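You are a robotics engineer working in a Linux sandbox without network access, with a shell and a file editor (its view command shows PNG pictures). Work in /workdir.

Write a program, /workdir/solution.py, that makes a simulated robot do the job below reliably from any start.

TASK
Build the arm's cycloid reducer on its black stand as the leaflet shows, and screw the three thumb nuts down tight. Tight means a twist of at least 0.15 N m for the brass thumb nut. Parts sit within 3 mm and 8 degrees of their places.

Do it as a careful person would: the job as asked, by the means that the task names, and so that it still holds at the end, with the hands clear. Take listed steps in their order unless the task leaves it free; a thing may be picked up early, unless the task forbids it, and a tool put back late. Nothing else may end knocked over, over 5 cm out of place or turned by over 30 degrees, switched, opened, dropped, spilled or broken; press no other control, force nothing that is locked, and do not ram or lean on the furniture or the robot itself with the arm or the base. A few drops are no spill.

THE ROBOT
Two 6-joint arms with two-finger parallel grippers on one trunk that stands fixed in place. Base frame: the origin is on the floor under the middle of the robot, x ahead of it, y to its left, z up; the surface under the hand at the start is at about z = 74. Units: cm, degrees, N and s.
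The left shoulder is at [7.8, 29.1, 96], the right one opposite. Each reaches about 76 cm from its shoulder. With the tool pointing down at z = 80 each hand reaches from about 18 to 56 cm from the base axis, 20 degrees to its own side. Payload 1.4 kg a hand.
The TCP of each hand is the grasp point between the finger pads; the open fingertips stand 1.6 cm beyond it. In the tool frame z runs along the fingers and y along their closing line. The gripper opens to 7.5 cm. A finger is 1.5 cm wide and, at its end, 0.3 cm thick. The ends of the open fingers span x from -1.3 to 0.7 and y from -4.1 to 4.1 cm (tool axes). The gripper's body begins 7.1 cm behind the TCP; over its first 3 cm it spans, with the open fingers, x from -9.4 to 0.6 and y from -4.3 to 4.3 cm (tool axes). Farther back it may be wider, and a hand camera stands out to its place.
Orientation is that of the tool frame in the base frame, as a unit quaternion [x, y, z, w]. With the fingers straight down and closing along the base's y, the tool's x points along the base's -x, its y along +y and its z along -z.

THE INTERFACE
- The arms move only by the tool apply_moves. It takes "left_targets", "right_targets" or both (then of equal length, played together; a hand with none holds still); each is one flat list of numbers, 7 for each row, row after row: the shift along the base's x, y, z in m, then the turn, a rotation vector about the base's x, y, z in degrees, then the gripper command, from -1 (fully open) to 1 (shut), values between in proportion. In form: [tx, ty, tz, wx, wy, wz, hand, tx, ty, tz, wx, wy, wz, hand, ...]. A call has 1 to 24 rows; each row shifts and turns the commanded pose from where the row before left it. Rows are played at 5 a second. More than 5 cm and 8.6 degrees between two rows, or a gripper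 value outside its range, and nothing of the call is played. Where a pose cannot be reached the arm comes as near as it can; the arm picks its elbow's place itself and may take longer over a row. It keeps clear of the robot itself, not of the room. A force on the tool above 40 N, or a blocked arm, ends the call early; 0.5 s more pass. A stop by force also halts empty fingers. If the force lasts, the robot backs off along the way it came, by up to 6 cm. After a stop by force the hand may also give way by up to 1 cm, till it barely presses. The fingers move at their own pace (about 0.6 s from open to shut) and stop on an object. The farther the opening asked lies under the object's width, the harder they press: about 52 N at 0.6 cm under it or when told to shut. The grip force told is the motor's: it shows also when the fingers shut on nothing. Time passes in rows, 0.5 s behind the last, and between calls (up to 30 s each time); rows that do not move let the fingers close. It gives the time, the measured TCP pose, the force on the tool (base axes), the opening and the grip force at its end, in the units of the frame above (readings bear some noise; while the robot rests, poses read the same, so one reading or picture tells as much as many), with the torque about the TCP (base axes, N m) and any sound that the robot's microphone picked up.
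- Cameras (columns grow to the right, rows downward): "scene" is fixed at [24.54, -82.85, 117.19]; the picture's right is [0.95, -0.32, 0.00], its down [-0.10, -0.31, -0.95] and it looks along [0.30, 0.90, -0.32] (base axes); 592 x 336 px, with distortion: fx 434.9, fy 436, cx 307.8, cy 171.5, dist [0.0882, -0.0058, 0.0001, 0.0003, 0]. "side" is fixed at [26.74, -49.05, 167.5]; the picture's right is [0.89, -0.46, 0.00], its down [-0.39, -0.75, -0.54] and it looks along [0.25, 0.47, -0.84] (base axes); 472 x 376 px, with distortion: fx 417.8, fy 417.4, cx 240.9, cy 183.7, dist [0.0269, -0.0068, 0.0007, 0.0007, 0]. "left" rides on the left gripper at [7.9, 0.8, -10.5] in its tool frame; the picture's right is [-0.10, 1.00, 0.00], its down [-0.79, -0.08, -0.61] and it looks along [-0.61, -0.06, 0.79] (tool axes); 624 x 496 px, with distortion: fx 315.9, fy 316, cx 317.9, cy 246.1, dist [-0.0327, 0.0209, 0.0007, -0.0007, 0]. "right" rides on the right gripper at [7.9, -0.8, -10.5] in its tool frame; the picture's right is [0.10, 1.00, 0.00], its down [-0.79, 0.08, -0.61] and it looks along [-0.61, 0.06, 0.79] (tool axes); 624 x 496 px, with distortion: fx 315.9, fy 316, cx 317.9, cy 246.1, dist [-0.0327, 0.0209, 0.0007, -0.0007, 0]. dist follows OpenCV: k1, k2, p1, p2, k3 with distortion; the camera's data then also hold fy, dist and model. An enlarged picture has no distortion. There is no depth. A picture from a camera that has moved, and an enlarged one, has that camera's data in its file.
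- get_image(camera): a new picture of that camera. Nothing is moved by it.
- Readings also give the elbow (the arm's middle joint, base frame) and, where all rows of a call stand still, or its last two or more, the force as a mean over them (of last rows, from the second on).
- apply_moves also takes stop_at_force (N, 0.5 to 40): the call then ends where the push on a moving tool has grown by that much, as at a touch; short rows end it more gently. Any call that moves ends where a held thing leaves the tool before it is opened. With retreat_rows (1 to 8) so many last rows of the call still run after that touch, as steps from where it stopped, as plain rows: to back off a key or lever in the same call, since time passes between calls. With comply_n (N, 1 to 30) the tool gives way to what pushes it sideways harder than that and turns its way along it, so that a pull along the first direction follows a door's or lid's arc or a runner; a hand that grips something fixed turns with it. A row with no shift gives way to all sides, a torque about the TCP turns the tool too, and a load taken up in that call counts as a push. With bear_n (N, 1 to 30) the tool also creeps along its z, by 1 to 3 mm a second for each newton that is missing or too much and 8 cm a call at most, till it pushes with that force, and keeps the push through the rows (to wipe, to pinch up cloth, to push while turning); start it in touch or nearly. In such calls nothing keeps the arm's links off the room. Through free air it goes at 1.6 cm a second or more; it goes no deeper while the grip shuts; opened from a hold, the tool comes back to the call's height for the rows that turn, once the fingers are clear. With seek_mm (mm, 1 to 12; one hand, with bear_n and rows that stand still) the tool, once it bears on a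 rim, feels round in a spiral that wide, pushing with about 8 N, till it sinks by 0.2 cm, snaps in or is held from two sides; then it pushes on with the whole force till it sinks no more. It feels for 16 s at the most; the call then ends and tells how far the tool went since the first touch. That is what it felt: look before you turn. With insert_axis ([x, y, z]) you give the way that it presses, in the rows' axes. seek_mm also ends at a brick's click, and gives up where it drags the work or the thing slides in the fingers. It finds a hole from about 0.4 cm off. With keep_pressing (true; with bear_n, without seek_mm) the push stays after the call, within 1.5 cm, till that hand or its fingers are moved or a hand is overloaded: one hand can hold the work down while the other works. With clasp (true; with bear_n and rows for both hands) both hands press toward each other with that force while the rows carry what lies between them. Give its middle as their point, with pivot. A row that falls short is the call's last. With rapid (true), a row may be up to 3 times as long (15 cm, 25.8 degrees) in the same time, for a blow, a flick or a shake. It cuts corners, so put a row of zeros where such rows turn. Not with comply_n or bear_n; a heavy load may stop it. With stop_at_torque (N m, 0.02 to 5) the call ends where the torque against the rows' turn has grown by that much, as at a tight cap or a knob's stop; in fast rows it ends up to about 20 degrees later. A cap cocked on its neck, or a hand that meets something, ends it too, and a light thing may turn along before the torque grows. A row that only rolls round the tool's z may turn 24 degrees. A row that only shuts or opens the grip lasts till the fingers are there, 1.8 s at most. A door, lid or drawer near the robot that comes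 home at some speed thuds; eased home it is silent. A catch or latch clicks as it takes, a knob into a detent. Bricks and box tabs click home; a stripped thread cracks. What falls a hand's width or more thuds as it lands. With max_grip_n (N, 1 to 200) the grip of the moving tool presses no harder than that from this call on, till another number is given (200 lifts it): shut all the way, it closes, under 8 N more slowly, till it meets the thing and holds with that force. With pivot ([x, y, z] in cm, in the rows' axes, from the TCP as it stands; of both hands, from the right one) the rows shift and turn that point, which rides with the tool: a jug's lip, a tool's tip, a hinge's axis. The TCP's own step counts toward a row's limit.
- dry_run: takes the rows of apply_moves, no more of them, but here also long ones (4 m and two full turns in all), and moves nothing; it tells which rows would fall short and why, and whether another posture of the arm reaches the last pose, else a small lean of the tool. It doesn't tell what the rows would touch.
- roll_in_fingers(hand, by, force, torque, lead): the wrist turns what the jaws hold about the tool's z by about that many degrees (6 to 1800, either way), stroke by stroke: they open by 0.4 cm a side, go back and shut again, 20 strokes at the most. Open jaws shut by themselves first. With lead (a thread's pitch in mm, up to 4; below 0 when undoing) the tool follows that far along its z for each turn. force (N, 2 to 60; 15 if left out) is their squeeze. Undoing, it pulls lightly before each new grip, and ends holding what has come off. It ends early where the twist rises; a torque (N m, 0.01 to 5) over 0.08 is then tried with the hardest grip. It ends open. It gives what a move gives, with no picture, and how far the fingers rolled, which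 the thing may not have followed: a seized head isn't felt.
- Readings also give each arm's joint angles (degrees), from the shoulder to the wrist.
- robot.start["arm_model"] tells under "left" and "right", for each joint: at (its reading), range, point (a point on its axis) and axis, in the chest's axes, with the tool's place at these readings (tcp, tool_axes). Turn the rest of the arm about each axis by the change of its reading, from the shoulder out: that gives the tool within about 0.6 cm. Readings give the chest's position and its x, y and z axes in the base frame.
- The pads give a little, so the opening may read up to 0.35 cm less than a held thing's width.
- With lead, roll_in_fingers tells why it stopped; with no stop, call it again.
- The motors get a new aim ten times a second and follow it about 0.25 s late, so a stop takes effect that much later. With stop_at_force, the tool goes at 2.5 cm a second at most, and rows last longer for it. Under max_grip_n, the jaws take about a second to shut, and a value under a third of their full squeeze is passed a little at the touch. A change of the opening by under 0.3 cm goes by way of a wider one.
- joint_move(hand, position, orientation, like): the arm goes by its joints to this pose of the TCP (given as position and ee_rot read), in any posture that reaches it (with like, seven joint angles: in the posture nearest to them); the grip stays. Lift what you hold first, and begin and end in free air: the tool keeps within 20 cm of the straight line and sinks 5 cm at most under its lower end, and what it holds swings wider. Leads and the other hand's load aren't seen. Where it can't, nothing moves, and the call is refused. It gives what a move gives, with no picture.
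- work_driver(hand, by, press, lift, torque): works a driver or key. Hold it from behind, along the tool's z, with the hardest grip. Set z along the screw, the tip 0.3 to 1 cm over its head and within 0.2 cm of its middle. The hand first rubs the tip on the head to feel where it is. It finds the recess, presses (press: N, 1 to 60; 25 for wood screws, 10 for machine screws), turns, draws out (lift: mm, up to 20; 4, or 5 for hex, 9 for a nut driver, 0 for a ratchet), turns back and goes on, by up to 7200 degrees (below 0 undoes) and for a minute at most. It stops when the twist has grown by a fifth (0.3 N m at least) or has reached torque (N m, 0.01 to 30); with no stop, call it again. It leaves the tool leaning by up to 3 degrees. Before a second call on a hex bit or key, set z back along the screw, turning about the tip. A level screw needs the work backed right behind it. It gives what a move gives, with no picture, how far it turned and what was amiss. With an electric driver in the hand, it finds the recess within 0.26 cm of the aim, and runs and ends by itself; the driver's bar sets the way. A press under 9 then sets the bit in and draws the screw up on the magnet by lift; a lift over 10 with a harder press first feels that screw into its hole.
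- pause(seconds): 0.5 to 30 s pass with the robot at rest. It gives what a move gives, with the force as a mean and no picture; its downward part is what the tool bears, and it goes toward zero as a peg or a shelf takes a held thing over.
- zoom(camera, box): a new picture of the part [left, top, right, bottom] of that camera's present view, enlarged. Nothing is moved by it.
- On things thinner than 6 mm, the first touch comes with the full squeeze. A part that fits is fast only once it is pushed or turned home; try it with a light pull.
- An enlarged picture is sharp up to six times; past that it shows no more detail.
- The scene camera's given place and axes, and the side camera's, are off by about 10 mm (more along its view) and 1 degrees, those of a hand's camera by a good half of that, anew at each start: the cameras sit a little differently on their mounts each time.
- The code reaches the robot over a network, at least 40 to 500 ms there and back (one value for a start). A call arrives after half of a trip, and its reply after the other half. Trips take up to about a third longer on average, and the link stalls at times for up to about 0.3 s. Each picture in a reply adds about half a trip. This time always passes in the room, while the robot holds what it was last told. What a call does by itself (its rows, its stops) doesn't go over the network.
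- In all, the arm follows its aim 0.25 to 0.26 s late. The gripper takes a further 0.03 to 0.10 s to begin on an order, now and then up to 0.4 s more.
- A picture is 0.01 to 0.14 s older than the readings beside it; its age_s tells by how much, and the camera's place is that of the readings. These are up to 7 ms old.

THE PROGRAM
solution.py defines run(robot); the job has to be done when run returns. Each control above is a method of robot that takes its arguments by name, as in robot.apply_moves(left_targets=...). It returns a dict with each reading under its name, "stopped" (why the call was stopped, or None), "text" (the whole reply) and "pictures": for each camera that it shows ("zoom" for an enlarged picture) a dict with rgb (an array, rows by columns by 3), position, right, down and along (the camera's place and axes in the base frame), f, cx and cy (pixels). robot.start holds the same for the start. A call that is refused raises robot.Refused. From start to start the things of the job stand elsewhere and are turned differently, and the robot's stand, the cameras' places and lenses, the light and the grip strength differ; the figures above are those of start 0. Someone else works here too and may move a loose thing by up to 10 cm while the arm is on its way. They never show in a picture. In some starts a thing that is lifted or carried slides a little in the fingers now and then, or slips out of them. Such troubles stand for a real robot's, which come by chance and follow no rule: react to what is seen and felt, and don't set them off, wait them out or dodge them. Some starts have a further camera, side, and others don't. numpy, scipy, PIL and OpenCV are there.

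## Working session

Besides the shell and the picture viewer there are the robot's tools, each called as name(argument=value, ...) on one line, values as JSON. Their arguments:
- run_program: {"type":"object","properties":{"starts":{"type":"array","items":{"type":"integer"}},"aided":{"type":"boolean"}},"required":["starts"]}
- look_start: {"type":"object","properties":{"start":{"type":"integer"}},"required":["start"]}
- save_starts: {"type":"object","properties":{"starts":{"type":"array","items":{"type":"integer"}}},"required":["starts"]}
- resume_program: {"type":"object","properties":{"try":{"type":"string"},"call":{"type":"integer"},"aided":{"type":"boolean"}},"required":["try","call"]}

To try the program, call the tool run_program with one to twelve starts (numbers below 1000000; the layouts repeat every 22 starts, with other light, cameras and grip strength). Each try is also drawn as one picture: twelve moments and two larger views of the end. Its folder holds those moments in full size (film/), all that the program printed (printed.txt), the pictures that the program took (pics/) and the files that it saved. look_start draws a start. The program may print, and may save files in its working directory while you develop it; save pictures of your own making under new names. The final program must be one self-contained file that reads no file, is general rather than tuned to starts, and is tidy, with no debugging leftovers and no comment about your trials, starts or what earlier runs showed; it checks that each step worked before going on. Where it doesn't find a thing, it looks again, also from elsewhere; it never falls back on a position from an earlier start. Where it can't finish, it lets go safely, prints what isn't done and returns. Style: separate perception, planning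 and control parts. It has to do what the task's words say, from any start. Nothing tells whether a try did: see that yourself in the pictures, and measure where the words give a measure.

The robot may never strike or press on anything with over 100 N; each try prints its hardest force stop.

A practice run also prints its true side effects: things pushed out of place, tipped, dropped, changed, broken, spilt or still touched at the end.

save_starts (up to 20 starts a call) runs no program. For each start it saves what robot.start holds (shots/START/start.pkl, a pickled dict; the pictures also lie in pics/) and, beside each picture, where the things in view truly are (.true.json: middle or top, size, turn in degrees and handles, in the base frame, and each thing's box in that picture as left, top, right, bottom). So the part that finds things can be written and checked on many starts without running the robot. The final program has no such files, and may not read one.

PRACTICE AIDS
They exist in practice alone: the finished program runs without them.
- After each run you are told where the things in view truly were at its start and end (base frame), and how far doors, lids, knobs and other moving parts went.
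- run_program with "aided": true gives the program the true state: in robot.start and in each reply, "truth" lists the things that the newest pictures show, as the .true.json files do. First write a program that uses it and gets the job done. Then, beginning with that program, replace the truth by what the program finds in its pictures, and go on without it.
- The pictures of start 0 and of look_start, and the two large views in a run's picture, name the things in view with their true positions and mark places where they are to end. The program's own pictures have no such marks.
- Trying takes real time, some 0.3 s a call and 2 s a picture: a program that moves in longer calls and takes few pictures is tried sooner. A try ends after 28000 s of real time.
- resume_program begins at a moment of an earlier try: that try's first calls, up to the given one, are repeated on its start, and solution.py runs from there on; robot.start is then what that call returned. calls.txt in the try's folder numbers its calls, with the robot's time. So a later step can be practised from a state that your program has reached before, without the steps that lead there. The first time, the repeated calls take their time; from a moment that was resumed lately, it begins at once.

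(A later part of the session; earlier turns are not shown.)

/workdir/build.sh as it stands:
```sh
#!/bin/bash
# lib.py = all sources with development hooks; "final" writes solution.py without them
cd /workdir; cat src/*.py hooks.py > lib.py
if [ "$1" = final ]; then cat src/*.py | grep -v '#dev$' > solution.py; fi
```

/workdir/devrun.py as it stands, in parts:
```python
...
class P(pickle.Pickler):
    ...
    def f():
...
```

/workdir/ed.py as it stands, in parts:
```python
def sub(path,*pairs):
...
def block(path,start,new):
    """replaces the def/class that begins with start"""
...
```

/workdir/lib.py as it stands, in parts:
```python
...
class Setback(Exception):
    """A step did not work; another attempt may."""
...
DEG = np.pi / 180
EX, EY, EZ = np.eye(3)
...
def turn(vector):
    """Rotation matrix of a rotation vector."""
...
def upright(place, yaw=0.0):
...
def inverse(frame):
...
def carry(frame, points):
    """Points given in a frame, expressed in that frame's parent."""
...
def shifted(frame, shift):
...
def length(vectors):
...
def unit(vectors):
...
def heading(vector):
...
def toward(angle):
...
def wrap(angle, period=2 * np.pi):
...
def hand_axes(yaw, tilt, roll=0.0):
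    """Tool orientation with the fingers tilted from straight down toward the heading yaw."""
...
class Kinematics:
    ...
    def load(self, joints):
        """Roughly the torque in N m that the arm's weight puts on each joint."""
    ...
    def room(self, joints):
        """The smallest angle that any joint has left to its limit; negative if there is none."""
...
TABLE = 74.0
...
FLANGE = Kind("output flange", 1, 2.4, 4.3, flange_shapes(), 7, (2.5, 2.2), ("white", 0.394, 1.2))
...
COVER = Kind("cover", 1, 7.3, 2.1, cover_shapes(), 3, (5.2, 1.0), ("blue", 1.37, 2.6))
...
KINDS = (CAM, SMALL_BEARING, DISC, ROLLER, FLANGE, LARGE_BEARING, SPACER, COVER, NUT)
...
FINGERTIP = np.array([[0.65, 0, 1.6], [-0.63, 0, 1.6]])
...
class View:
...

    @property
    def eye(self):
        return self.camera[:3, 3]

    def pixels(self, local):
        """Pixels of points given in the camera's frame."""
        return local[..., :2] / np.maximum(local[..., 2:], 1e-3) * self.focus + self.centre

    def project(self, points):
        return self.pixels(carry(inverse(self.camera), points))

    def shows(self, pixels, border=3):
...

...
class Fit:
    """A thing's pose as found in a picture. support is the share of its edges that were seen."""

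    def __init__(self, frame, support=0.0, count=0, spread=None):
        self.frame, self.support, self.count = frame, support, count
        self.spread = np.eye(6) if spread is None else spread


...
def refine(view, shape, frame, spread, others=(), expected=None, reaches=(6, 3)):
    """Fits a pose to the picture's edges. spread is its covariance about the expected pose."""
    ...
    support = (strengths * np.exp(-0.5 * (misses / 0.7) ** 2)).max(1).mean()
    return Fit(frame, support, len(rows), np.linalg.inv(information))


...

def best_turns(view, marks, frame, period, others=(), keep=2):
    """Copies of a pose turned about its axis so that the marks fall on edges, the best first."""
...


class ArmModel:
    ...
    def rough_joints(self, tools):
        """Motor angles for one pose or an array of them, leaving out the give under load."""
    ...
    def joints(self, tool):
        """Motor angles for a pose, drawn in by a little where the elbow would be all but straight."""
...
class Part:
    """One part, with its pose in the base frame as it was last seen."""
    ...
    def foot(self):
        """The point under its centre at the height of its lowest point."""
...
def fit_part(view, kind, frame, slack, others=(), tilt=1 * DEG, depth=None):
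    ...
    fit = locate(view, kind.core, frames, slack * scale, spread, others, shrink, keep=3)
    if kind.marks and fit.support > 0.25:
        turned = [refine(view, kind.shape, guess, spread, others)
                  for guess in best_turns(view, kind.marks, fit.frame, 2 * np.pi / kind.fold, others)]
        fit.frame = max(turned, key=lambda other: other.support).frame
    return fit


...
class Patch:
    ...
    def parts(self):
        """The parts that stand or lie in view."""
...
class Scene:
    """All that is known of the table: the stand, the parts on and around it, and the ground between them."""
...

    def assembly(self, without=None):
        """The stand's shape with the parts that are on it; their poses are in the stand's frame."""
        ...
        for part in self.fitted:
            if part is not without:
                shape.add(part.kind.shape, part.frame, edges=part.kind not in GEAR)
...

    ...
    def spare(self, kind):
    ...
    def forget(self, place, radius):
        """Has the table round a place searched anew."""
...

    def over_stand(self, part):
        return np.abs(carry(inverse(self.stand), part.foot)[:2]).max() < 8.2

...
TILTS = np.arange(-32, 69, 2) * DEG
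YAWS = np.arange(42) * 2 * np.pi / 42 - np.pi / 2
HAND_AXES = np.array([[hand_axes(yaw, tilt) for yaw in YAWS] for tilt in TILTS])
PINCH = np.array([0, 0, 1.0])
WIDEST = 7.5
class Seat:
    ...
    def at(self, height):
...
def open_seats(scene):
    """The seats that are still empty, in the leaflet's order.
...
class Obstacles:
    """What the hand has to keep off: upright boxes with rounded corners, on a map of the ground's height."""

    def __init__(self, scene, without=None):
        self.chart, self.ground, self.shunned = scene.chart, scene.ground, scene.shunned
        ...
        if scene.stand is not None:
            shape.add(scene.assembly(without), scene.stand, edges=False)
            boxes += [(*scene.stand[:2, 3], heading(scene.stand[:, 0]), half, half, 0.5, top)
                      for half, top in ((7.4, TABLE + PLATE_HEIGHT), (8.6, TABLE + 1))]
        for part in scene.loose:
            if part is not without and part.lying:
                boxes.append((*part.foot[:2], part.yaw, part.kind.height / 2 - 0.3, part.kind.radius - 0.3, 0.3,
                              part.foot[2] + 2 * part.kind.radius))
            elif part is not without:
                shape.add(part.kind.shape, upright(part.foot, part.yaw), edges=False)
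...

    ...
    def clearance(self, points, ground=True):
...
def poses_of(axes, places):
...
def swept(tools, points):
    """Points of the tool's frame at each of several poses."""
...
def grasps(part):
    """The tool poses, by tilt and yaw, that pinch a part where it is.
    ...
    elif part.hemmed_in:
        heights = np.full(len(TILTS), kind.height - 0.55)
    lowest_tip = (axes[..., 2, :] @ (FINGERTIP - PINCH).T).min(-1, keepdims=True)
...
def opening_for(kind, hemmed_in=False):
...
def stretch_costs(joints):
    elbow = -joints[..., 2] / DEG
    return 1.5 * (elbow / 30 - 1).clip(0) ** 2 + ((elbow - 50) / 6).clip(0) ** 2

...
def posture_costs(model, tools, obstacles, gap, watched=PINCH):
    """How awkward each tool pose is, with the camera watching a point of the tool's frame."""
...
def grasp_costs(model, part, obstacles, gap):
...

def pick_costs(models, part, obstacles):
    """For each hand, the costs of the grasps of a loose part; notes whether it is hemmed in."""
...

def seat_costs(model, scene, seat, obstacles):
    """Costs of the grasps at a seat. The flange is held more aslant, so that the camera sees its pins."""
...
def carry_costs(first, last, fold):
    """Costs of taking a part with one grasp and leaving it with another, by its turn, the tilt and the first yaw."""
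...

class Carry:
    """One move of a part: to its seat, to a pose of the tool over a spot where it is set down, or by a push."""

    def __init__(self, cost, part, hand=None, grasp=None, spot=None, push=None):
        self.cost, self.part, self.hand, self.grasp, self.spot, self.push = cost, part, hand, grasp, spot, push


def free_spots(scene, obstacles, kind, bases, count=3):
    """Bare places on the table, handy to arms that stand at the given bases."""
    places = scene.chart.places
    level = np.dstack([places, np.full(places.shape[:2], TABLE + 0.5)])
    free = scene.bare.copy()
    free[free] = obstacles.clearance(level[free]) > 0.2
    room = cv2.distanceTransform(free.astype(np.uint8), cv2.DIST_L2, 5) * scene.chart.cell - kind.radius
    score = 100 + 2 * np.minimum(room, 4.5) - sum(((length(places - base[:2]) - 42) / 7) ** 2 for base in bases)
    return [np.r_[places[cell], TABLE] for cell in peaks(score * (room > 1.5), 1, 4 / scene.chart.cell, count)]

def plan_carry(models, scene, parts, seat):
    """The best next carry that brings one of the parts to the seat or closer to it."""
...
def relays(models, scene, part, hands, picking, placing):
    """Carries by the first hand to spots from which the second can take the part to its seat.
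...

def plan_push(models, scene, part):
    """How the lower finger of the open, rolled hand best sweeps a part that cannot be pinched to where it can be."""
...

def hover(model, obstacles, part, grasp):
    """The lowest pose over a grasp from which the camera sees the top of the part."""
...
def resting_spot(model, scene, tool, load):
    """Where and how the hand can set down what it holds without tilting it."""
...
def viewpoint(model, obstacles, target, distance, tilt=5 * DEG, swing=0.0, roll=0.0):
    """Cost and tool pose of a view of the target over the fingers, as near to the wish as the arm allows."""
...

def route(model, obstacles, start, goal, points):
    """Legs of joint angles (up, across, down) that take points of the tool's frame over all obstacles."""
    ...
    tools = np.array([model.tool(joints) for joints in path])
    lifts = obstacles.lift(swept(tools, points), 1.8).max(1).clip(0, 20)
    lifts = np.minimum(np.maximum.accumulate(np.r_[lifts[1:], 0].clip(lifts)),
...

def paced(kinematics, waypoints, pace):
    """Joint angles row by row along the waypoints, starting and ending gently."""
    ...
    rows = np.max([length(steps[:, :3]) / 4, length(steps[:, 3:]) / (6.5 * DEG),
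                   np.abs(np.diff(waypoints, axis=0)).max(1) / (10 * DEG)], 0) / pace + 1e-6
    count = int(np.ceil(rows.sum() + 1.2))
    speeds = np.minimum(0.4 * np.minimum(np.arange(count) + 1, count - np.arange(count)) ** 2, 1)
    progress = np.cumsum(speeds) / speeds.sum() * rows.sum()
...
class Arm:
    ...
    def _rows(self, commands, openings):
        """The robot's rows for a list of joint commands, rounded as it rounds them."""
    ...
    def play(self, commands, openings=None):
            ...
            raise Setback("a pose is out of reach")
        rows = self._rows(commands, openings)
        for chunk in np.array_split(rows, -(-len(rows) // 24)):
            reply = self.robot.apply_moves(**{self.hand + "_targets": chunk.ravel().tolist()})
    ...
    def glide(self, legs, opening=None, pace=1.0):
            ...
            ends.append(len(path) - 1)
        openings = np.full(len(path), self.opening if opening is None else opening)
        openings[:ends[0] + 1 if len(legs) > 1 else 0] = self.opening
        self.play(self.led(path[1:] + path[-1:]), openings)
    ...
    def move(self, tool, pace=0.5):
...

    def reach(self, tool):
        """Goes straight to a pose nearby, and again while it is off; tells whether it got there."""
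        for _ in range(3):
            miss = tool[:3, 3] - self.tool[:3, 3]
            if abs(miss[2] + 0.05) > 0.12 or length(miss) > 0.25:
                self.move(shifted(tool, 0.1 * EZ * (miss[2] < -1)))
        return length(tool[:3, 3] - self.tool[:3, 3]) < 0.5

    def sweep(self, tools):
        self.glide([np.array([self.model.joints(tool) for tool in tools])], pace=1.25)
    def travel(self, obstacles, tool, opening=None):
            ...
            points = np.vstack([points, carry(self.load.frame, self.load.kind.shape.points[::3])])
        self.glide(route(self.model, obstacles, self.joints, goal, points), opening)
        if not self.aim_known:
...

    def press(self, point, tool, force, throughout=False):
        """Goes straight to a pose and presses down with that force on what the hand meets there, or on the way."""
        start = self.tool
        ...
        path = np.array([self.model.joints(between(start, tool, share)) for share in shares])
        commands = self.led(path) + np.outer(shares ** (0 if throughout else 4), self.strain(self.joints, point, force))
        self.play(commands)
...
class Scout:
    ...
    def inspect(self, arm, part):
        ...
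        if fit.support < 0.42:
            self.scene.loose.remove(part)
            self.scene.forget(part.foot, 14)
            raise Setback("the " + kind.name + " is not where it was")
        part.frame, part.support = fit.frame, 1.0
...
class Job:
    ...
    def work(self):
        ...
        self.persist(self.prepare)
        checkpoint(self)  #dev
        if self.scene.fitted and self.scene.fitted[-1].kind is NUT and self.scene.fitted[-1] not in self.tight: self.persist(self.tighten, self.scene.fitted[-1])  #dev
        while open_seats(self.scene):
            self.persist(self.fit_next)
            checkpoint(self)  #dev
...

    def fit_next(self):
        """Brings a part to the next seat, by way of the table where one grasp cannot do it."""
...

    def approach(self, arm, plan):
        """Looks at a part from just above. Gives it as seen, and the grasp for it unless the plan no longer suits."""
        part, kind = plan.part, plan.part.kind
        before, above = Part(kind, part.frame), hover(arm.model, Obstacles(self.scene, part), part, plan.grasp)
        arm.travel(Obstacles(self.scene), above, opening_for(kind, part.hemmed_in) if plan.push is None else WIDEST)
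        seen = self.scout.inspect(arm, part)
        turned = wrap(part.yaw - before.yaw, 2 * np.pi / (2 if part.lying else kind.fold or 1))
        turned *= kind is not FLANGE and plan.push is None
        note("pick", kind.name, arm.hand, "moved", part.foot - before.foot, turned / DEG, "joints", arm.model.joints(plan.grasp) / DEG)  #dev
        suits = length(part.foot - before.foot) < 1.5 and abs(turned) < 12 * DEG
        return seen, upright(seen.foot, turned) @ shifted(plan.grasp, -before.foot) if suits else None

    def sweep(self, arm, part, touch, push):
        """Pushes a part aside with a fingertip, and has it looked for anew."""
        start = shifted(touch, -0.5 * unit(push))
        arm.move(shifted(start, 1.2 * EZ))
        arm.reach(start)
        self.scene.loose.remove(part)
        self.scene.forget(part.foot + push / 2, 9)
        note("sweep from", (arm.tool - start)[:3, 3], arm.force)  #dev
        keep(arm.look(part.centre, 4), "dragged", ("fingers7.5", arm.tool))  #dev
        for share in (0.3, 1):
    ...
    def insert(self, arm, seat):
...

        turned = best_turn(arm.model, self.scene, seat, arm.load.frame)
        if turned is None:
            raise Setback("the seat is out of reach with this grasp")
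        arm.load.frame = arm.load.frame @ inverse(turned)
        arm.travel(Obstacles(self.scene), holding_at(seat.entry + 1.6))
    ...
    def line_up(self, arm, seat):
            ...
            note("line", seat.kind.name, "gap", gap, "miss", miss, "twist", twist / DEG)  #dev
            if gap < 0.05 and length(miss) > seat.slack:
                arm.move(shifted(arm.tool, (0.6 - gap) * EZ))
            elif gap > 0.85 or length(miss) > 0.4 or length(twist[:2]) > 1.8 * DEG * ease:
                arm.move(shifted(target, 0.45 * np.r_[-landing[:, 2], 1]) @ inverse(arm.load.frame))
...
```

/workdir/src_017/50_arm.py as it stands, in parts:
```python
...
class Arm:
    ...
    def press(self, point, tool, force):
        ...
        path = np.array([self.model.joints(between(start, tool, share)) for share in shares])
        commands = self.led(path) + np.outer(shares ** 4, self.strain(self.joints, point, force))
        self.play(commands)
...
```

```bash
cd /workdir && python - <<'E'
from rv import *
ims=[]
for run in ('017_start20','019_start21','019_start14','019_start8'):
    sc=state(run,0).scene
    k=kept(run,'scan')[0]; v=vw(k); im=v.rgb.copy()
    im=cv2.resize(im,None,fx=2,fy=2,interpolation=cv2.INTER_CUBIC)
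    for half,z,c in ((7.8,0,(255,0,0)),(8.5,-5.6,(0,255,0))):
        P=v.project(carry(sc.stand,[[half,half,z],[half,-half,z],[-half,-half,z],[-half,half,z]]))*2+.5
        cv2.polylines(im,[P.round().astype(np.int32)],True,c,1)
    c=(v.project(carry(sc.stand,[9,0,-5]))*2).astype(int); c=np.clip(c,(350,280),(im.shape[1]-350,im.shape[0]-280))
    ims.append(im[c[1]-280:c[1]+280,c[0]-350:c[0]+350,::-1]); print(carry(inverse(sc.stand),v.eye))
cv2.imwrite('v/a.png',np.vstack([np.hstack(ims[:2]),np.hstack(ims[2:])]))
E
```

```text
[-24.989 -11.334  24.976]
[ 2.804  6.514 19.428]
[ 1.184 -7.408 18.239]
[ 4.036 -5.731 20.25 ]
```

View /workdir/v/a.png

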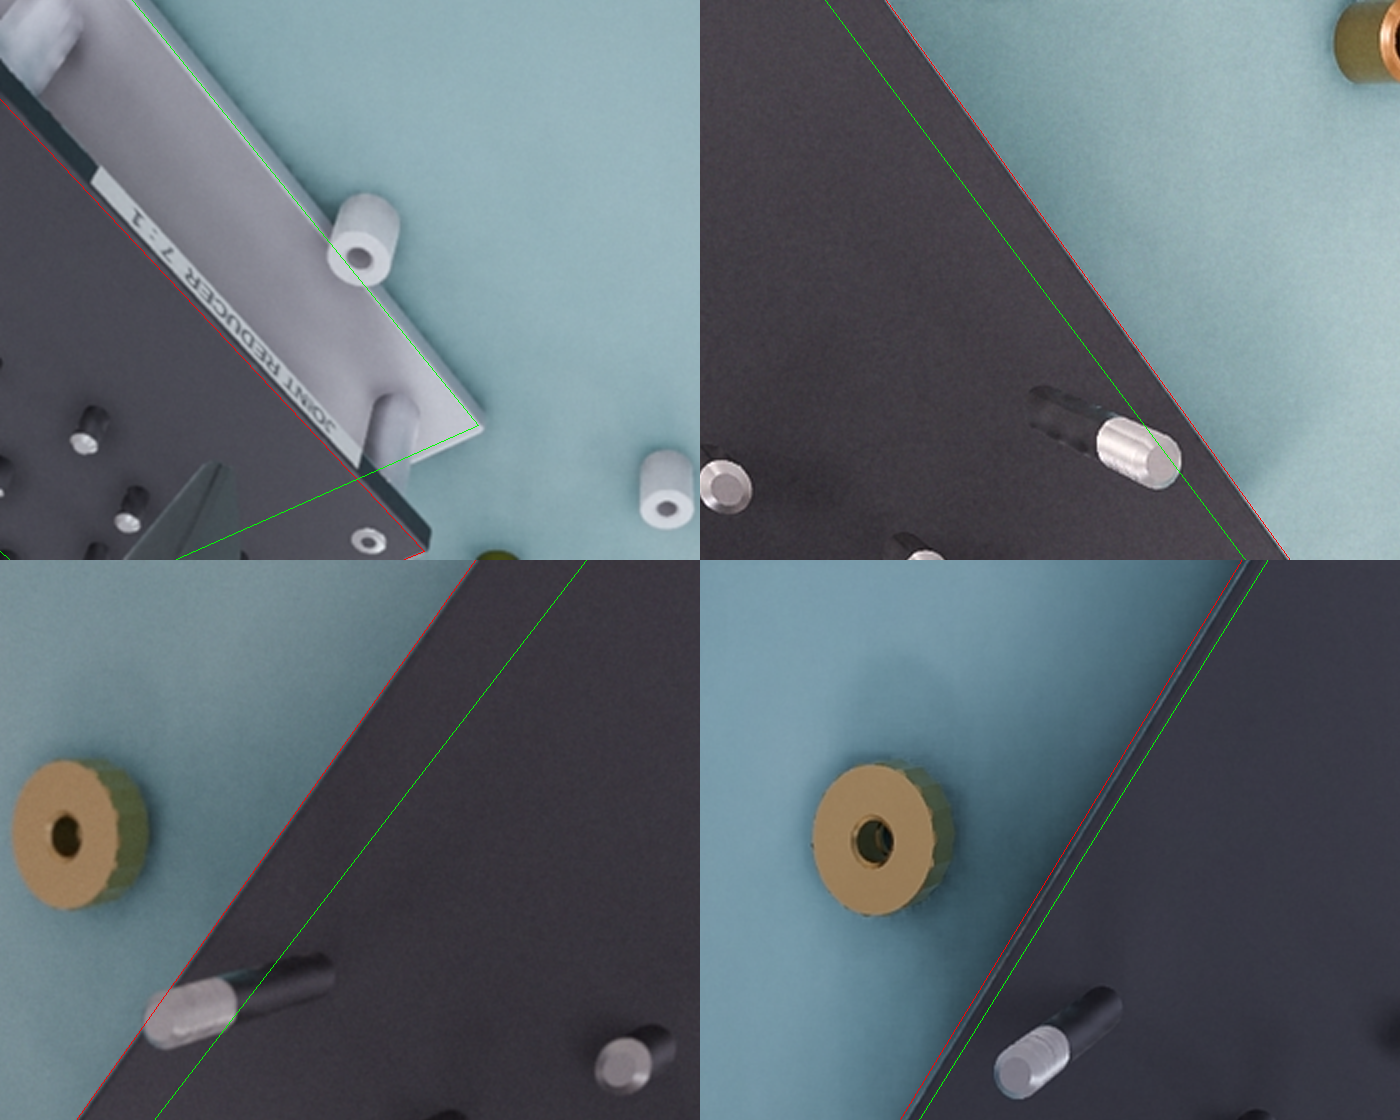

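```bash
cd /workdir && python - <<'E'
from ed import *
sub('40','(8.6, TABLE + 1))]','(8.2, TABLE + 0.7))]')
sub('40','''    return 1.5 * (elbow / 30 - 1).clip(0) ** 2 + ((elbow - 50) / 6).clip(0) ** 2''',
'''    return 1.5 * (elbow / 30 - 1).clip(0) ** 2 + ((elbow - 47) / 5.5).clip(0) ** 2''')
block('40','def seat_costs','''
def seat_costs(models, scene, seat):
    """Each hand's costs of the grasps at a seat. The flange is held more aslant, so that the camera sees its pins."""
    part = Part(seat.kind, scene.stand @ seat.at(seat.release))
    least, most = DEG * np.array((28, 34) if seat.kind is FLANGE else (4, 26))
    off_tilt = (TILTS - TILTS.clip(least, most))[:, None] / ((5 if seat.kind is FLANGE else 9) * DEG)
    return {hand: grasp_costs(model, part, Obstacles(scene), seat.kind.width + 0.7)
            + np.minimum(off_tilt ** 2, 2 * abs(off_tilt)) for hand, model in models.items()}
''')
block('40','class Carry','''
class Carry:
    """One move of a part by one hand.

    grasp: the tool's pose as it takes the part. spot: where the part is set down, with the tool's axes there.
    push: the part's way, if it is slid along the table. raking: the costs of the flange's grasps, if that slides it.
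    """

    def __init__(self, cost, part, hand=None, grasp=None, spot=None, push=None, raking=None):
        self.cost, self.part, self.hand, self.grasp = cost, part, hand, grasp
        self.spot, self.push, self.raking = spot, push, raking

    def __lt__(self, other):
        return self.cost < other.cost
''')
block('40','def plan_carry','''
def plan_carry(models, scene, parts, placing, direct=True):
    """The best next carry that gets one of the parts into a hand, or closer to it.

    placing: each hand's costs of the grasps where the part is wanted. Unless direct, it is only brought closer.
    """
    picking = {(part, hand): costs for part in parts
               for hand, costs in pick_costs(models, part, Obstacles(scene, part)).items()}
    options = [Carry(np.inf, parts[0])]
    for part, hand in picking:
        if direct and hand in placing and not part.lying:
            costs = carry_costs(picking[part, hand], placing[hand], part.kind.fold)[0]
            options.append(Carry(costs.min(), part, hand, grasps(part)[np.unravel_index(costs.argmin(), costs.shape)]))
    detour = 3.0
    part = min(picking, key=lambda key: picking[key].min() + 5 * key[0].lying)[0]
    easiest = min(picking[part, hand].min() for hand in models)
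    if easiest > 13:
        slide = plan_push(models, scene, part, plan_rake(models, scene, part, Carry(min(easiest - 6, 60), part)))
        note("plan slide", part.kind.name, part.foot, easiest, slide.cost, slide.hand, slide.push, slide.raking is not None)  #dev
        if slide.hand:
            return slide
    for hands in itertools.product(models, placing):
        if picking[part, hands[0]].min() + placing[hands[1]].min() + detour < min(options).cost:
            options += relays(models, scene, part, hands, picking[part, hands[0]] + detour, placing[hands[1]])
    note("plan", part.kind.name, [(o.hand, o.cost, o.spot is not None) for o in sorted(options)[:3]], [(h, c.min()) for h, c in placing.items()])  #dev
    return min(options)


def plan_fetch(models, scene):
    """The next carry that brings up a part which the finished reducer would stand in the way of."""
    seats, finished = open_seats(scene), Scene()
    finished.stand, finished.fitted = scene.stand, [Part(seat.kind, seat.frame) for seat in seats]
    hindrance, options = Obstacles(finished), []
    for kind, seat in {seat.kind: seat for seat in seats}.items():
        remote = [part for part in sorted(scene.spare(kind), key=lambda part: -part.support)[:kind.count]
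                  if length(part.foot[:2]) > length(scene.stand[:2, 3]) and least_cost(models, part, hindrance) > 7]
        if remote:
            options.append(plan_carry(models, scene, remote, seat_costs(models, scene, seat), direct=False))
    return min(options, default=None)
''')
sub('40','''def seat_costs(''','''def least_cost(models, part, obstacles):
    return min(grasp_costs(model, part, obstacles, opening_for(part.kind)).min() for model in models.values())


def seat_costs(''')
block('40','def plan_push','''
def slides(models, hand, obstacles, part, tools, way, gap, watched, sweeper, bound):
    """Shifts of a part along a way, and the costs of making them with each tool pose, as far as these may stay
    under the bound. The sweeper is the widest part that moves."""
    rim = sweeper.foot + sweeper.spread * toward(YAWS) + 0.5 * EZ
    costs, toll = posture_costs(models[hand], tools, obstacles, gap, watched), 0
    for shift in np.outer(range(2, 13, 2), way):
        toll += 0.3 + 6 * (obstacles.clearance(rim + shift).min() < 0.1)
        live = costs + toll < bound
        if not live.any():
            break
        further = posture_costs(models[hand], upright(shift) @ tools[live], obstacles, gap, watched)
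        costs[live] = np.maximum(costs[live], further)
        yield shift, costs + toll + least_cost(models, Part(part.kind, shifted(part.frame, shift)), obstacles) / 2


def plan_push(models, scene, part, best):
    """How the lower finger of the open, rolled hand sweeps a part to where it can be pinched, if that beats the best."""
    obstacles = Obstacles(scene, part)
    radius = part.spread if part.lying else part.kind.width / 2
    waist = part.foot + min(part.top[2] - part.foot[2] - 0.6, 1.5 if part.kind is COVER else 0.85) * EZ
    for swing, side, hand in itertools.product(sorted(range(-66, 67, 6), key=abs), (1, -1), models):
        yaw = heading(part.foot - models[hand].kinematics.base) + swing * DEG
        way, corner = toward(yaw + side * np.pi / 2), FINGERTIP[0] - side * WIDEST / 2 * EY
        axes = turn(EZ * yaw) @ ROLLED_AXES[side]
        tools = poses_of(axes, waist + radius * (0.3 * toward(yaw) - way) - axes @ corner)
        for shift, costs in slides(models, hand, obstacles, part, tools, way, WIDEST, corner, part, best.cost):
            best = min(best, Carry(costs.min(), part, hand, tools[costs.argmin()], push=shift))
    return best


def cage_for(scene, part):
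    """The flange as it stands over a small part with its pins round it, as far from the stand as they allow."""
    local, slack = carry(inverse(scene.stand), part.foot), max(1.6 - part.spread, 0)
    side = np.abs(local[:2]).argmax()
    outward = np.sign(local[side]) * scene.stand[:3, side]
    return Part(FLANGE, upright(part.top - 0.8 * EZ + np.clip(11.5 - abs(local[side]), 0, slack) * outward))


def plan_rake(models, scene, part, best):
    """How the flange, set over a small part, draws it to where it can be pinched, if that beats the best."""
    if part.spread > 1.4 or not scene.spare(FLANGE):
        return best
    obstacles, cage = Obstacles(scene, part, *scene.spare(FLANGE)), cage_for(scene, part)
    effort = 7 + 8 * (part.spread < 0.7)  # a slim part may slip out between the pins
    for way, hand in itertools.product(toward(YAWS[::2]), models):
        for shift, costs in slides(models, hand, obstacles, part, grasps(cage), way, FLANGE.width, PINCH, cage,
                                   best.cost - effort):
            best = min(best, Carry(costs.min() + effort, part, hand, push=shift, raking=costs))
    return best
''')
sub('40','''PINCH = np.array''','''ROLLED_AXES = {side: np.array([hand_axes(0, tilt * DEG, side * roll * DEG)
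                               for tilt in range(20, 79, 2) for roll in range(0, 103, 6)]) for side in (1, -1)}
PINCH = np.array''',
'def __init__(self, scene, without=None):','def __init__(self, scene, *without):',
'scene.assembly(without)','scene.assembly(*without)',
'if part is not without and part.lying','if part not in without and part.lying',
'elif part is not without:','elif part not in without:')
sub('36','def assembly(self, without=None):','def assembly(self, *without):','if part is not without:','if part not in without:',
'''    @property
    def yaw(self):''','''    @property
    def top(self):
        return 2 * self.centre - self.foot

    @property
    def spread(self):
        """How far it reaches to the sides."""
        return self.kind.size / 2 if self.lying else self.kind.radius

    @property
    def yaw(self):''')
sub('30','''    def __init__(self, frame, support=0.0, count=0, spread=None):
        self.frame, self.support, self.count = frame, support, count
        self.spread = np.eye(6) if spread is None else spread
''','''    def __init__(self, frame, support=0.0):
        self.frame, self.support = frame, support
        self.count = 0  #dev
''','Fit(frame, support, len(rows), np.linalg.inv(information))','Fit(frame, support)')
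E
./build.sh; cat > t59.py <<'E'
from rv import *
from t53 import full
from t58 import why
import time,lib
for run in sys.argv[1:]:
    job=state(run,0); sc=job.scene; M={h:a.model for h,a in job.arms.items()}; F=Obstacles(full(sc)); print('==',run,sc.stand[:2,3].round(1))
    for p in sc.loose:
        p.hemmed_in=False
        if p.foot[0]<55 or least_cost(M,p,F)<7: continue
        cb=np.min(list(pick_costs(M,p,Obstacles(sc,p)).values())); print(' ',p.kind.name,p.foot.round(1),round(p.support,2),'pick',round(cb,1),'h'*int(p.hemmed_in))
        if cb<9: continue
        t=time.time(); q=plan_rake(M,sc,p,Carry(60,p))
        if q.hand:
            i=np.unravel_index(q.raking.argmin(),q.raking.shape)
            print('    rake %.1f'%q.cost,q.hand,q.push.round(1),'tilt',round(TILTS[i[0]]/DEG),why(M[q.hand],grasps(cage_for(sc,p))[i],Obstacles(sc,p),2.5),'%.0fs'%(time.time()-t))
        t=time.time(); q=plan_push(M,sc,p,Carry(40,p))
        if q.hand: print('    push %.1f'%q.cost,q.hand,q.push.round(1),why(M[q.hand],q.grasp,Obstacles(sc,p),7.5),'%.0fs'%(time.time()-t),flush=True)
E
(OPENBLAS_NUM_THREADS=1 python t59.py 019_start14 019_start8 019_start21 019_start9 > a.txt 2>&1 &  OPENBLAS_NUM_THREADS=1 python t59.py 020_start40 020_start32 017_start20 017_start12 020_start28 020_start43 > b.txt 2>&1; wait); cat a.txt b.txt
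```

```text
== 019_start14 [58.  -0.1]
  brass thumb nut [71.   3.6 74. ] 0.6 pick 88.1 h
    rake 15.9 left [0.9 5.9 0. ] tilt 54 q [-19.  78. -51.  11.  -9.   7.] spare -0.06 at [ 0.7 -2.8 -3. ] world [66.3  3.1 80.1] 2s
  white spacer [76.5  5.9 74. ] 0.49 pick inf 
    rake 18.3 left [-8.7  5.   0. ] tilt 66 q [-17.  87. -61.  -0.  -4.   3.] spare 0.30 at [ 10.1  -0.5 -12.1] world [61.1 11.5 74.9] 1s
== 019_start8 [53.2 -9.4]
  output flange [74.3 -8.  74. ] 0.81 pick 11.2 h
    push 2.8 right [ 1.2 -3.8  0. ] q [ 20.  80. -41. -17.  -2. -37.] spare 0.07 at [ -2.9   2.6 -15.5] world [ 60.1 -10.1  84.5] 2s
  brass thumb nut [65.  -7.8 74. ] 0.66 pick 36.3 h
    rake 21.6 right [  0. -12.   0.] tilt 38 q [ 18.  75. -55.  36.  17. -26.] spare -0.17 at [ 0.7  2.8 -3. ] world [60.9 -8.1 80.4] 6s
    push 30.9 right [ 2.1 -5.6  0. ] q [ 19.  77. -55.  32.   1.  -4.] spare -0.56 at [ 0.7  6.1 -5. ] world [60.4 -5.7 80.1] 13s
== 019_start21 [55.   1.4]
  brass thumb nut [75.2  5.4 74. ] 0.78 pick 85.8 h
    rake 9.6 left [-2.6  5.4  0. ] tilt 66 q [-20.  81. -49.  -4.  -2.   1.] spare 0.28 at [  9.1  -0.1 -11.7] world [60.7 11.  75.5] 1s
    push 21.1 left [ 1.6 11.9  0. ] q [-25.  90. -61.  -5.  15.  36.] spare 0.22 at [  2.5   0.4 -12.3] world [63.5 10.1 80.9] 2s
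  small red bearing [69.1  7.2 74. ] 0.74 pick 21.2 h
    rake 8.2 left [0.6 4.  0. ] tilt 54 q [-20.  67. -29.   1.  -2.   1.] spare 0.18 at [ 0.7 -3.6 -5. ] world [62.8  5.8 80.9] 4s
    push 11.8 left [0.1 4.  0. ] q [-21.  79. -52.  22.  13. -13.] spare -0.17 at [ 0.6 -4.3 -7. ] world [63.3  5.5 80.4] 8s
  bronze roller [70.9 -0.3 74. ] 0.76 pick 44.0 h
    rake 17.1 right [-1.8 -5.7  0. ] tilt 64 q [ 21.  75. -39.  -5.  16. -10.] spare 0.31 at [  8.7  -3.1 -11.4] world [ 60.9 -12.3  76.7] 4s
    push 13.7 right [ 1.3 -3.8  0. ] q [ 23.  84. -58.  11.  -4.  -6.] spare -0.14 at [ 0.6  4.3 -8.8] world [62.5 -1.9 80.7] 5s
  bronze roller [65.4  7.1 74. ] 0.74 pick 33.8 h
    rake 17.4 left [-2.6  5.4  0. ] tilt 68 q [ -9.  75. -41.  13. -57.  37.] spare 0.09 at [ 10.6   0.1 -13.5] world [61.2 24.1 74.7] 7s
== 019_start9 [53.8 -8.5]
  lobed disc [72.6  1.3 74. ] 0.77 pick 68.8 h
    push 8.8 right [-1.3  3.8  0. ] q [ 19.  89. -54. -10.  -1.  77.] spare -0.03 at [ 0.7 -4.   1.6] world [74.3 -1.2 74.1] 3s
  white spacer [ 74.2 -11.8  74. ] 0.7 pick 14.7 h
    rake 8.5 right [-4.  -0.3  0. ] tilt 66 q [ 11.  73. -34. -12.  17.  -9.] spare 0.18 at [ 10.6   0.3 -12.2] world [ 59.7 -19.8  74.8] 2s
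    push 5.0 right [ 0.2 -4.   0. ] q [ 18.  82. -52.   3. -13. -29.] spare 0.26 at [  4.5  -0.4 -12.2] world [ 62.4 -17.2  81.2] 3s
== 020_start40 [53.6 -6. ]
  brass thumb nut [71.9 -2.7 74. ] 0.62 pick 88.2 h
    rake 11.8 left [-3.5  7.2  0. ] tilt 66 q [-23.  85. -55.   1.  -5.   3.] spare 0.00 at [ 10.6  -0.2 -12.8] world [56.9  5.8 74.6] 3s
    push 7.1 right [-1.5  7.9  0. ] q [ 21.  78. -39.  -8.  -7. 103.] spare 0.20 at [-7.2 -6.1 -5. ] world [ 66.7 -12.5  75.6] 5s
== 020_start32 [48.8  7.5]
  small red bearing [59.3 11.7 74. ] 0.58 pick 20.1 
    rake 10.2 left [2.7 2.9 0. ] tilt 26 q [-23.  65. -39.  39.  12. -24.] spare 0.06 at [  8.8   1.8 -11.7] world [46.  12.5 84.7] 11s
    push 3.5 left [0.1 6.  0. ] q [-20.  71. -46.  43.   8. -17.] spare 0.01 at [ 0.7 -6.1 -5. ] world [57.1  8.1 80.5] 21s
== 017_start20 [47.5  7.5]
  bronze roller [57.9  2.7 74. ] 0.74 pick 62.7 
    rake 13.0 left [4.3 9.  0. ] tilt 30 q [-32.  69. -47.  37.  14. -30.] spare -0.00 at [ 0.7  2.8 -3. ] world [55.6  5.3 80.6] 17s
    push 21.0 left [ 0.8 12.   0. ] q [-28.  74. -54.  42.   7. -20.] spare -0.31 at [ 0.6  2.1 -8.8] world [54.3  7.7 84.1] 35s
== 017_start12 [47.3  7.4]
  bronze roller [58.6  6.6 74. ] 0.62 pick 9.5 
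    rake 16.8 left [1.9 0.4 0. ] tilt 40 q [-19.  59. -25.  21. -30.  40.] spare 0.08 at [-1.3 -3.6 -5. ] world [54.3  7.6 83.5] 17s
    push 3.9 left [ 0. 10.  0.] q [-23.  68. -43.  37.   7. -19.] spare 0.20 at [ 0.6 -2.2 -8.8] world [54.6  7.6 84.4] 22s
== 020_start28 [ 47.5 -21.4]
  cover [ 78.  -16.6  74. ] 0.72 pick 73.0 h
    push 15.3 right [ -0.3 -12.    0. ] q [ 15.  91. -54. -17. -18. -45.] spare 0.26 at [ 10.4  -0.3 -11.7] world [ 64.8 -23.6  74.9] 1s
== 020_start43 [55.   1.4]
  brass thumb nut [75.1  5.9 74. ] 0.73 pick 76.8 h
    rake 9.3 left [-2.6  5.4  0. ] tilt 66 q [-19.  80. -47.  -5.  -3.   1.] spare 0.35 at [  8.4   0.  -10.4] world [62.  11.1 75.6] 1s
    push 16.3 left [ 1.5 11.9  0. ] q [-24.  88. -55.  -8.  15.  30.] spare 0.09 at [  9.9   0.2 -12.3] world [61.6 15.1 74.7] 2s
  small red bearing [69.3  7.7 74. ] 0.67 pick 9.7 h
    rake 8.2 left [-0.6  4.   0. ] tilt 54 q [-19.  68. -30.   2.  -2.   1.] spare 0.18 at [ 0.7 -3.6 -5. ] world [63.   6.3 80.9] 4s
    push 5.1 left [0.1 4.  0. ] q [-20.  79. -52.  23.  13. -13.] spare 0.08 at [ 0.6 -4.3 -7. ] world [63.5  5.9 80.4] 8s
  bronze roller [70.8  0.2 74. ] 0.72 pick 48.3 
    rake 17.6 right [ 0. -8.  0.] tilt 62 q [ 22.  77. -46.   1.  15. -11.] spare 0.64 at [ 0.7  3.6 -5. ] world [64.  -0.6 81.3] 4s
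    push 20.7 right [ 1.3 -3.8  0. ] q [ 23.  85. -60.  12.  -3.  -0.] spare -0.16 at [  3.5  -0.4 -12.2] world [59.8 -7.3 80.2] 5s
  bronze roller [65.3  7.3 74. ] 0.63 pick 31.2 h
    rake 17.4 left [-2.6  5.4  0. ] tilt 68 q [ -9.  75. -41.  13. -57.  38.] spare 0.24 at [-0.5 -2.4 -2. ] world [63.2  9.3 80.6] 7s
```

```bash
cd /workdir && sed -i 's/hemmed_in/by_top/g' src/*.py t5[389].py && python - <<'E'
from ed import *
sub('36','self.by_top = False  # so closely that the fingers can only take it by its top','self.by_top = False  # whether the fingers are to take it by its top only',
'''    if kind.marks and fit.support > 0.25:
        turned = [refine(view, kind.shape, guess, spread, others)
                  for guess in best_turns(view, kind.marks, fit.frame, 2 * np.pi / kind.fold, others)]
        fit.frame = max(turned, key=lambda other: other.support).frame
''','''    if kind.marks and fit.support > 0.2:
        guesses = best_turns(view, kind.marks, fit.frame, 2 * np.pi / kind.fold, others)
        turned = max((refine(view, kind.shape, guess, spread, others) for guess in guesses), key=lambda f: f.support)
        fit = Fit(turned.frame, max(fit.support, turned.support))
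''')
sub('40','((elbow - 47) / 5.5).clip(0) ** 2','((elbow - 50) / 6).clip(0) ** 2 + ((elbow - 56) / 3).clip(0) ** 2',
'heights = np.full(len(TILTS), kind.height - 0.55)','heights = np.full(len(TILTS), min(kind.height - 0.55, kind.grip_height + 1.1))',
'def plan_carry(models, scene, parts, placing, direct=True):','def plan_carry(models, scene, parts, placing, direct=True, by_top=False):',
'pick_costs(models, part, Obstacles(scene, part)).items()','pick_costs(models, part, Obstacles(scene, part), by_top).items()',
'''    return Part(FLANGE, upright(part.top - 0.8 * EZ + np.clip(11.5 - abs(local[side]), 0, slack) * outward))
''','''    cage = Part(FLANGE, upright(part.top - 0.8 * EZ + np.clip(11.5 - abs(local[side]), 0, slack) * outward))
    cage.by_top = True
    return cage
''','''    effort = 7 + 8 * (part.spread < 0.7)  # a slim part may slip out between the pins
''','''    tools, effort = grasps(cage), 7 + 8 * (part.spread < 0.7)  # a slim part may slip out between the pins
''','''part, grasps(cage), way, FLANGE.width, PINCH, cage,
                                   best.cost - effort):
            best = min(best, Carry(costs.min() + effort, part, hand, push=shift, raking=costs))
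''','''part, tools, way, FLANGE.width, PINCH, cage,
                                   best.cost - effort):
            grasp = tools[np.unravel_index(costs.argmin(), costs.shape)]
            best = min(best, Carry(costs.min() + effort, part, hand, grasp, push=shift, raking=costs))
''',
'def route(model, obstacles, start, goal, points):','def route(model, obstacles, start, goal, points, margin):','swept(tools, points), 1.8)','swept(tools, points), margin)',
'''/ pace + 1e-6
''','''/ pace + 1e-6
    rows = np.maximum(rows, np.abs(np.diff(stretch(waypoints))))
''',
'def paced(','''def stretch(joints):
    """How many rows the elbow takes to straighten that far; near its end the arm sways unless it goes slowly."""
    return ((-np.asarray(joints)[..., 2] / DEG - 35) / 4.5).clip(0) ** 2


def paced(''')
block('40','def pick_costs','''
def pick_costs(models, part, obstacles, by_top=False):
    """For each hand, the costs of the grasps of a loose part. One that is hemmed in is taken by its top."""
    def costs(high):
        part.by_top = high
        return {hand: grasp_costs(model, part, obstacles, opening_for(part.kind, high)) + 4 * (high and not by_top)
                for hand, model in models.items()}

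    roomy = costs(by_top)
    tight = costs(True) if np.min(list(roomy.values())) > 7 else roomy
    part.by_top = by_top or np.min(list(tight.values())) < np.min(list(roomy.values()))
    return tight if part.by_top else roomy
''')
block('40','def hover','''
def in_sight(model, obstacles, part, tool):
    """The share of a part's top that the hand's camera sees past the obstacles."""
    rim = part.top + min(part.kind.radius, 1) * toward(YAWS[::7])
    return (obstacles.clearance(np.linspace(rim, (tool @ model.mount)[:3, 3], 60)[2:]) > 0).all(0).mean()


def over(part, grasp):
    """The pose above a grasp at which the fingers clear the part."""
    return shifted(grasp, EZ * (max(part.kind.height - part.kind.grip_height, 1.2) + 2.2))


def lookout(model, obstacles, part, grasp):
    """The lowest pose over a grasp from which the camera sees the part, or else one with the wrist rolled."""
    outward = toward(heading(part.foot - model.kinematics.base))
    for extra in range(0, 11, 2):
        tool = shifted(over(part, grasp), extra * (EZ + 0.25 * outward))
        if in_sight(model, obstacles, part, tool) > 0.7 and model.kinematics.room(model.joints(tool)) > 0:
            return tool
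    views = [viewpoint(model, obstacles, part.centre, distance, 20 * DEG, roll=roll * DEG)
             for distance in (20, 25, 30) for roll in (-90, -45, 0, 45, 90)]
    return min(views, key=lambda view: view[0] - 30 * in_sight(model, obstacles, part, view[1]))[1]
''')
block('40','def best_turn','''
def best_turn(model, obstacles, load, frames, count):
    """Of so many even turns of a held part about its axis, the one that suits the arm at all of these poses."""
    turns = np.array([upright((0, 0, 0), yaw) for yaw in np.arange(count) * 2 * np.pi / count])
    costs = sum(posture_costs(model, frame @ turns @ inverse(load.frame), obstacles, load.kind.width + 0.7)
                for frame in frames)
    note("best turn", costs.min() / len(frames))  #dev
    if not np.isfinite(costs.min()):
        raise Setback("the place is out of reach with this grasp")
    return turns[costs.argmin()]
''')
sub('50','''        rows = self._rows(commands, openings)
''','''        if self.load and self.load.kind is COVER:
            commands = [joints - self.sag(joints) for joints in commands]
        rows = self._rows(commands, openings)
''','''    def press(self, point, tool, force, throughout=False):''','''    def sag(self, joints):
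        """How far the joints give under the cover, the only part heavy enough to matter."""
        return self.strain(joints, carry(self.model.tool(joints), self.load.centre), 1.3) * (1, 1, 1, 2.4, 1, 1)

    def press(self, point, tool, force):''',' on what the hand meets there, or on the way.',' on what the hand meets there.',
'shares ** (0 if throughout else 4)','shares ** 4',
'''        openings = np.full(len(path), self.opening if opening is None else opening)
''','''        path += path[-1:] * int(min(np.ptp(stretch(path)), stretch(path[-1]), 12))
        openings = np.full(len(path), self.opening if opening is None else opening)
''','self.joints, goal, points), opening)','self.joints, goal, points, 2.6 if self.load else 1.8), opening)')
block('50','def reach','''
    def reach(self, tool):
        """Goes straight to a pose nearby, and again while it is off; tells whether it got there."""
        for ease in (1, 1, 1, 1.6, 2):
            miss = tool[:3, 3] - self.tool[:3, 3]
            if abs(miss[2] + 0.05) > 0.12 * ease or length(miss) > 0.25 * ease:
                self.move(shifted(tool, 0.1 * EZ * (miss[2] < -1)))
        return length(tool[:3, 3] - self.tool[:3, 3]) < 0.6
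''')
sub('60','''        checkpoint(self)  #dev
        if self.scene.fitted and''','''        checkpoint(self)  #dev
        if self.scene.fitted: self.fetch = int  #dev
        self.fetch()
        if self.scene.fitted and''',
'''        turned = best_turn(arm.model, self.scene, seat, arm.load.frame)
        if turned is None:
            raise Setback("the seat is out of reach with this grasp")
''','''        frames = [self.scene.stand @ seat.at(height) for height in (seat.release, seat.entry + 1.8)]
        turned = best_turn(arm.model, Obstacles(self.scene), arm.load, frames, seat.kind.fold or 60)
''','''            if gap < 0.05 and length(miss) > seat.slack:
                arm.move(shifted(arm.tool, (0.6 - gap) * EZ))
            elif gap > 0.85 or length(miss)''','''            low = gap < 0.05 and length(miss) > seat.slack
            if low:
                arm.move(shifted(arm.tool, (0.6 - gap) * EZ))
            if low or gap > 0.85 or length(miss)''')
block('60','def fit_next','''
    def fetch(self):
        """Brings up the parts behind the stand while it is bare; what stays there is tried again in its turn."""
        try:
            for _ in range(14):
                if not self.persist(self.fetch_next):
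                    break
                checkpoint(self)  #dev
        except Setback:
            self.persist(self.free_hands)

    def fetch_next(self):
        self.scout.survey(KINDS)
        plan = plan_fetch(self.models, self.scene)
        if plan.cost < 45:
            self.carry_out(plan)
        return plan.cost < 45

    def fit_next(self):
        seat = open_seats(self.scene)[0]
        arm = self.take_up(seat.kind, seat_costs(self.models, self.scene, seat))
        self.insert(arm, seat)
        self.let_go(arm, seat)

    def take_up(self, kind, placing, by_top=False):
        """Gets a part into a hand, by way of the table where no first grasp suits the place that it is for."""
        for _ in range(8):
            plan = plan_carry(self.models, self.scene, self.scout.find(kind), placing, by_top=by_top)
            if plan.hand is None:
                break
            self.carry_out(plan)
            if self.arms[plan.hand].load:
                return self.arms[plan.hand]
        raise Setback("the " + kind.name + " cannot be taken up")

    def carry_out(self, plan):
        arm = self.scout.call(plan.hand)
        seen, grasp = self.approach(arm, plan)
        if grasp is None:
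            return
        if plan.push is None:
            self.pick(arm, plan.part, seen, grasp)
            if plan.spot is not None:
                self.set_down(arm, plan.spot)
            return
        if plan.raking is None:
            self.slide(arm, plan.part, shifted(grasp, -0.5 * unit(plan.push)), plan.push + 0.5 * unit(plan.push))
        else:
            self.rake(arm, plan, seen)
        self.scene.lose(plan.part, 9)
''')
block('60','def approach','''
    def approach(self, arm, plan):
        """Looks at a part from close by. Gives it as seen, and the grasp for it unless the plan no longer suits."""
        part, kind, model = plan.part, plan.part.kind, arm.model
        before, above = Part(kind, part.frame), lookout(model, Obstacles(self.scene, part), part, plan.grasp)
        pushing = plan.push is not None and plan.raking is None
        arm.travel(Obstacles(self.scene), above, WIDEST if pushing else opening_for(kind, part.by_top))
        aside = not np.allclose(above[:3, :3], plan.grasp[:3, :3])
        seen = self.scout.inspect(arm, part)
        seen = Part(kind, part.frame) if aside else seen
        turned = wrap(part.yaw - before.yaw, 2 * np.pi / (2 if part.lying else kind.fold or 1))
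        turned *= kind is not FLANGE and plan.push is None
        grasp = upright(seen.foot, turned) @ shifted(plan.grasp, -before.foot)
        note("pick", kind.name, arm.hand, "moved", part.foot - before.foot, turned / DEG, "joints", model.joints(plan.grasp) / DEG, model.joints(grasp)[2] / DEG, "aside" * aside)  #dev
        if not (length(part.foot - before.foot) < 1.5 and abs(turned) < 12 * DEG
                and stretch(model.joints(grasp)) < stretch(model.joints(plan.grasp)) + 7):
            return seen, None
        if aside and plan.raking is None:
            arm.travel(Obstacles(self.scene), over(part, grasp))
        return seen, grasp
''')
block('60','def sweep','''
    def slide(self, arm, part, start, push):
        """Takes the tool down to a pose at a part, and pushes the part along the table."""
        arm.move(shifted(start, 1.2 * EZ))
        arm.reach(start)
        note("sweep from", (arm.tool - start)[:3, 3], arm.force)  #dev
        keep(arm.look(part.centre, 4), "dragged", ("fingers%f" % arm.gap, arm.tool), (part.kind.name, part.frame))  #dev
        for share in (0.3, 1):
            arm.move(shifted(start, share * push - 0.15 * EZ), pace=0.15)
        part.frame = shifted(part.frame, push)
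        keep(arm.look(part.centre, 4), "dragged", ("fingers%f" % arm.gap, arm.tool), (part.kind.name, part.frame))  #dev
        arm.move(shifted(arm.tool, 3.5 * EZ - 0.5 * unit(push)))
        self.scene.forget(part.foot - push, 5)

    def rake(self, arm, plan, seen):
        """Sets the flange over a part that the fingers cannot get at, and draws the part along by its pins."""
        cage = cage_for(self.scene, seen)
        self.take_up(FLANGE, {plan.hand: plan.raking}, by_top=True)
        frames = [shifted(cage.frame, share * plan.push) for share in (0, 0.2, 0.5, 1)]
        turned = best_turn(arm.model, Obstacles(self.scene, plan.part), arm.load, frames, 120)
        start = cage.frame @ turned @ inverse(arm.load.frame)
        arm.travel(Obstacles(self.scene), shifted(start, 2.5 * EZ))
        self.scout.inspect_load(arm)
        self.slide(arm, plan.part, shifted(start, cage.foot - carry(start, arm.load.frame[:3, 3])), plan.push)
        self.scout.inspect_load(arm)
        self.set_down(arm, resting_spot(arm.model, self.scene, arm.tool, arm.load))
''')
sub('36','''    def over_stand(''','''    def lose(self, part, radius):
        """Has a part looked for anew."""
        self.loose = [other for other in self.loose if other is not part]
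        self.forget(part.foot, radius)

    def over_stand(''')
sub('55','''            self.scene.loose.remove(part)
            self.scene.forget(part.foot, 14)
''','''            self.scene.lose(part, 14)
''')
sub('40','''    hindrance, options = Obstacles(finished), []''','''    hindrance, options = Obstacles(finished), [Carry(np.inf, None)]''','return min(options, default=None)','return min(options)')
E
./build.sh; cat > t60.py <<'E'
from rv import *
import time,lib
for run in sys.argv[1:]:
    job=state(run,0); sc=job.scene; M={h:a.model for h,a in job.arms.items()}; print('==',run,sc.stand[:2,3].round(1))
    for it in range(8):
        t=time.time(); p=plan_fetch(M,sc)
        if p.cost>45: print('   end',p.cost,'%.0fs'%(time.time()-t)); break
        print('  ->',p.part.kind.name,p.part.foot.round(1),p.hand,'%.1f'%p.cost,'spot' if p.spot is not None else 'rake' if p.raking is not None else 'push',p.push,(M[p.hand].rough_joints(p.grasp)/DEG).round(),'%.0fs'%(time.time()-t),flush=True)
        a=lookout(M[p.hand],Obstacles(sc,p.part),p.part,p.grasp); print('     look',(a-p.grasp)[:3,3].round(1),(M[p.hand].joints(a)/DEG).round(),in_sight(M[p.hand],Obstacles(sc,p.part),p.part,a))
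        if p.raking is not None: plan_carry(M,sc,sc.spare(FLANGE),{p.hand:p.raking},by_top=True)
        p.part.frame=upright(p.spot[:3,3]) if p.spot is not None else shifted(p.part.frame,p.push); p.part.by_top=False
E
(OPENBLAS_NUM_THREADS=1 python t60.py 019_start14 019_start8 019_start21 019_start9 > a.txt 2>&1 &  OPENBLAS_NUM_THREADS=1 python t60.py 020_start40 020_start32 017_start20 017_start12 020_start28 020_start23 020_start33 > b.txt 2>&1; wait); cat a.txt b.txt | cut -c1-200
```

```text
Still running in the background as job /tmp/bash_jobs.1000/6f679e9c2c25 (pid 8465).
```

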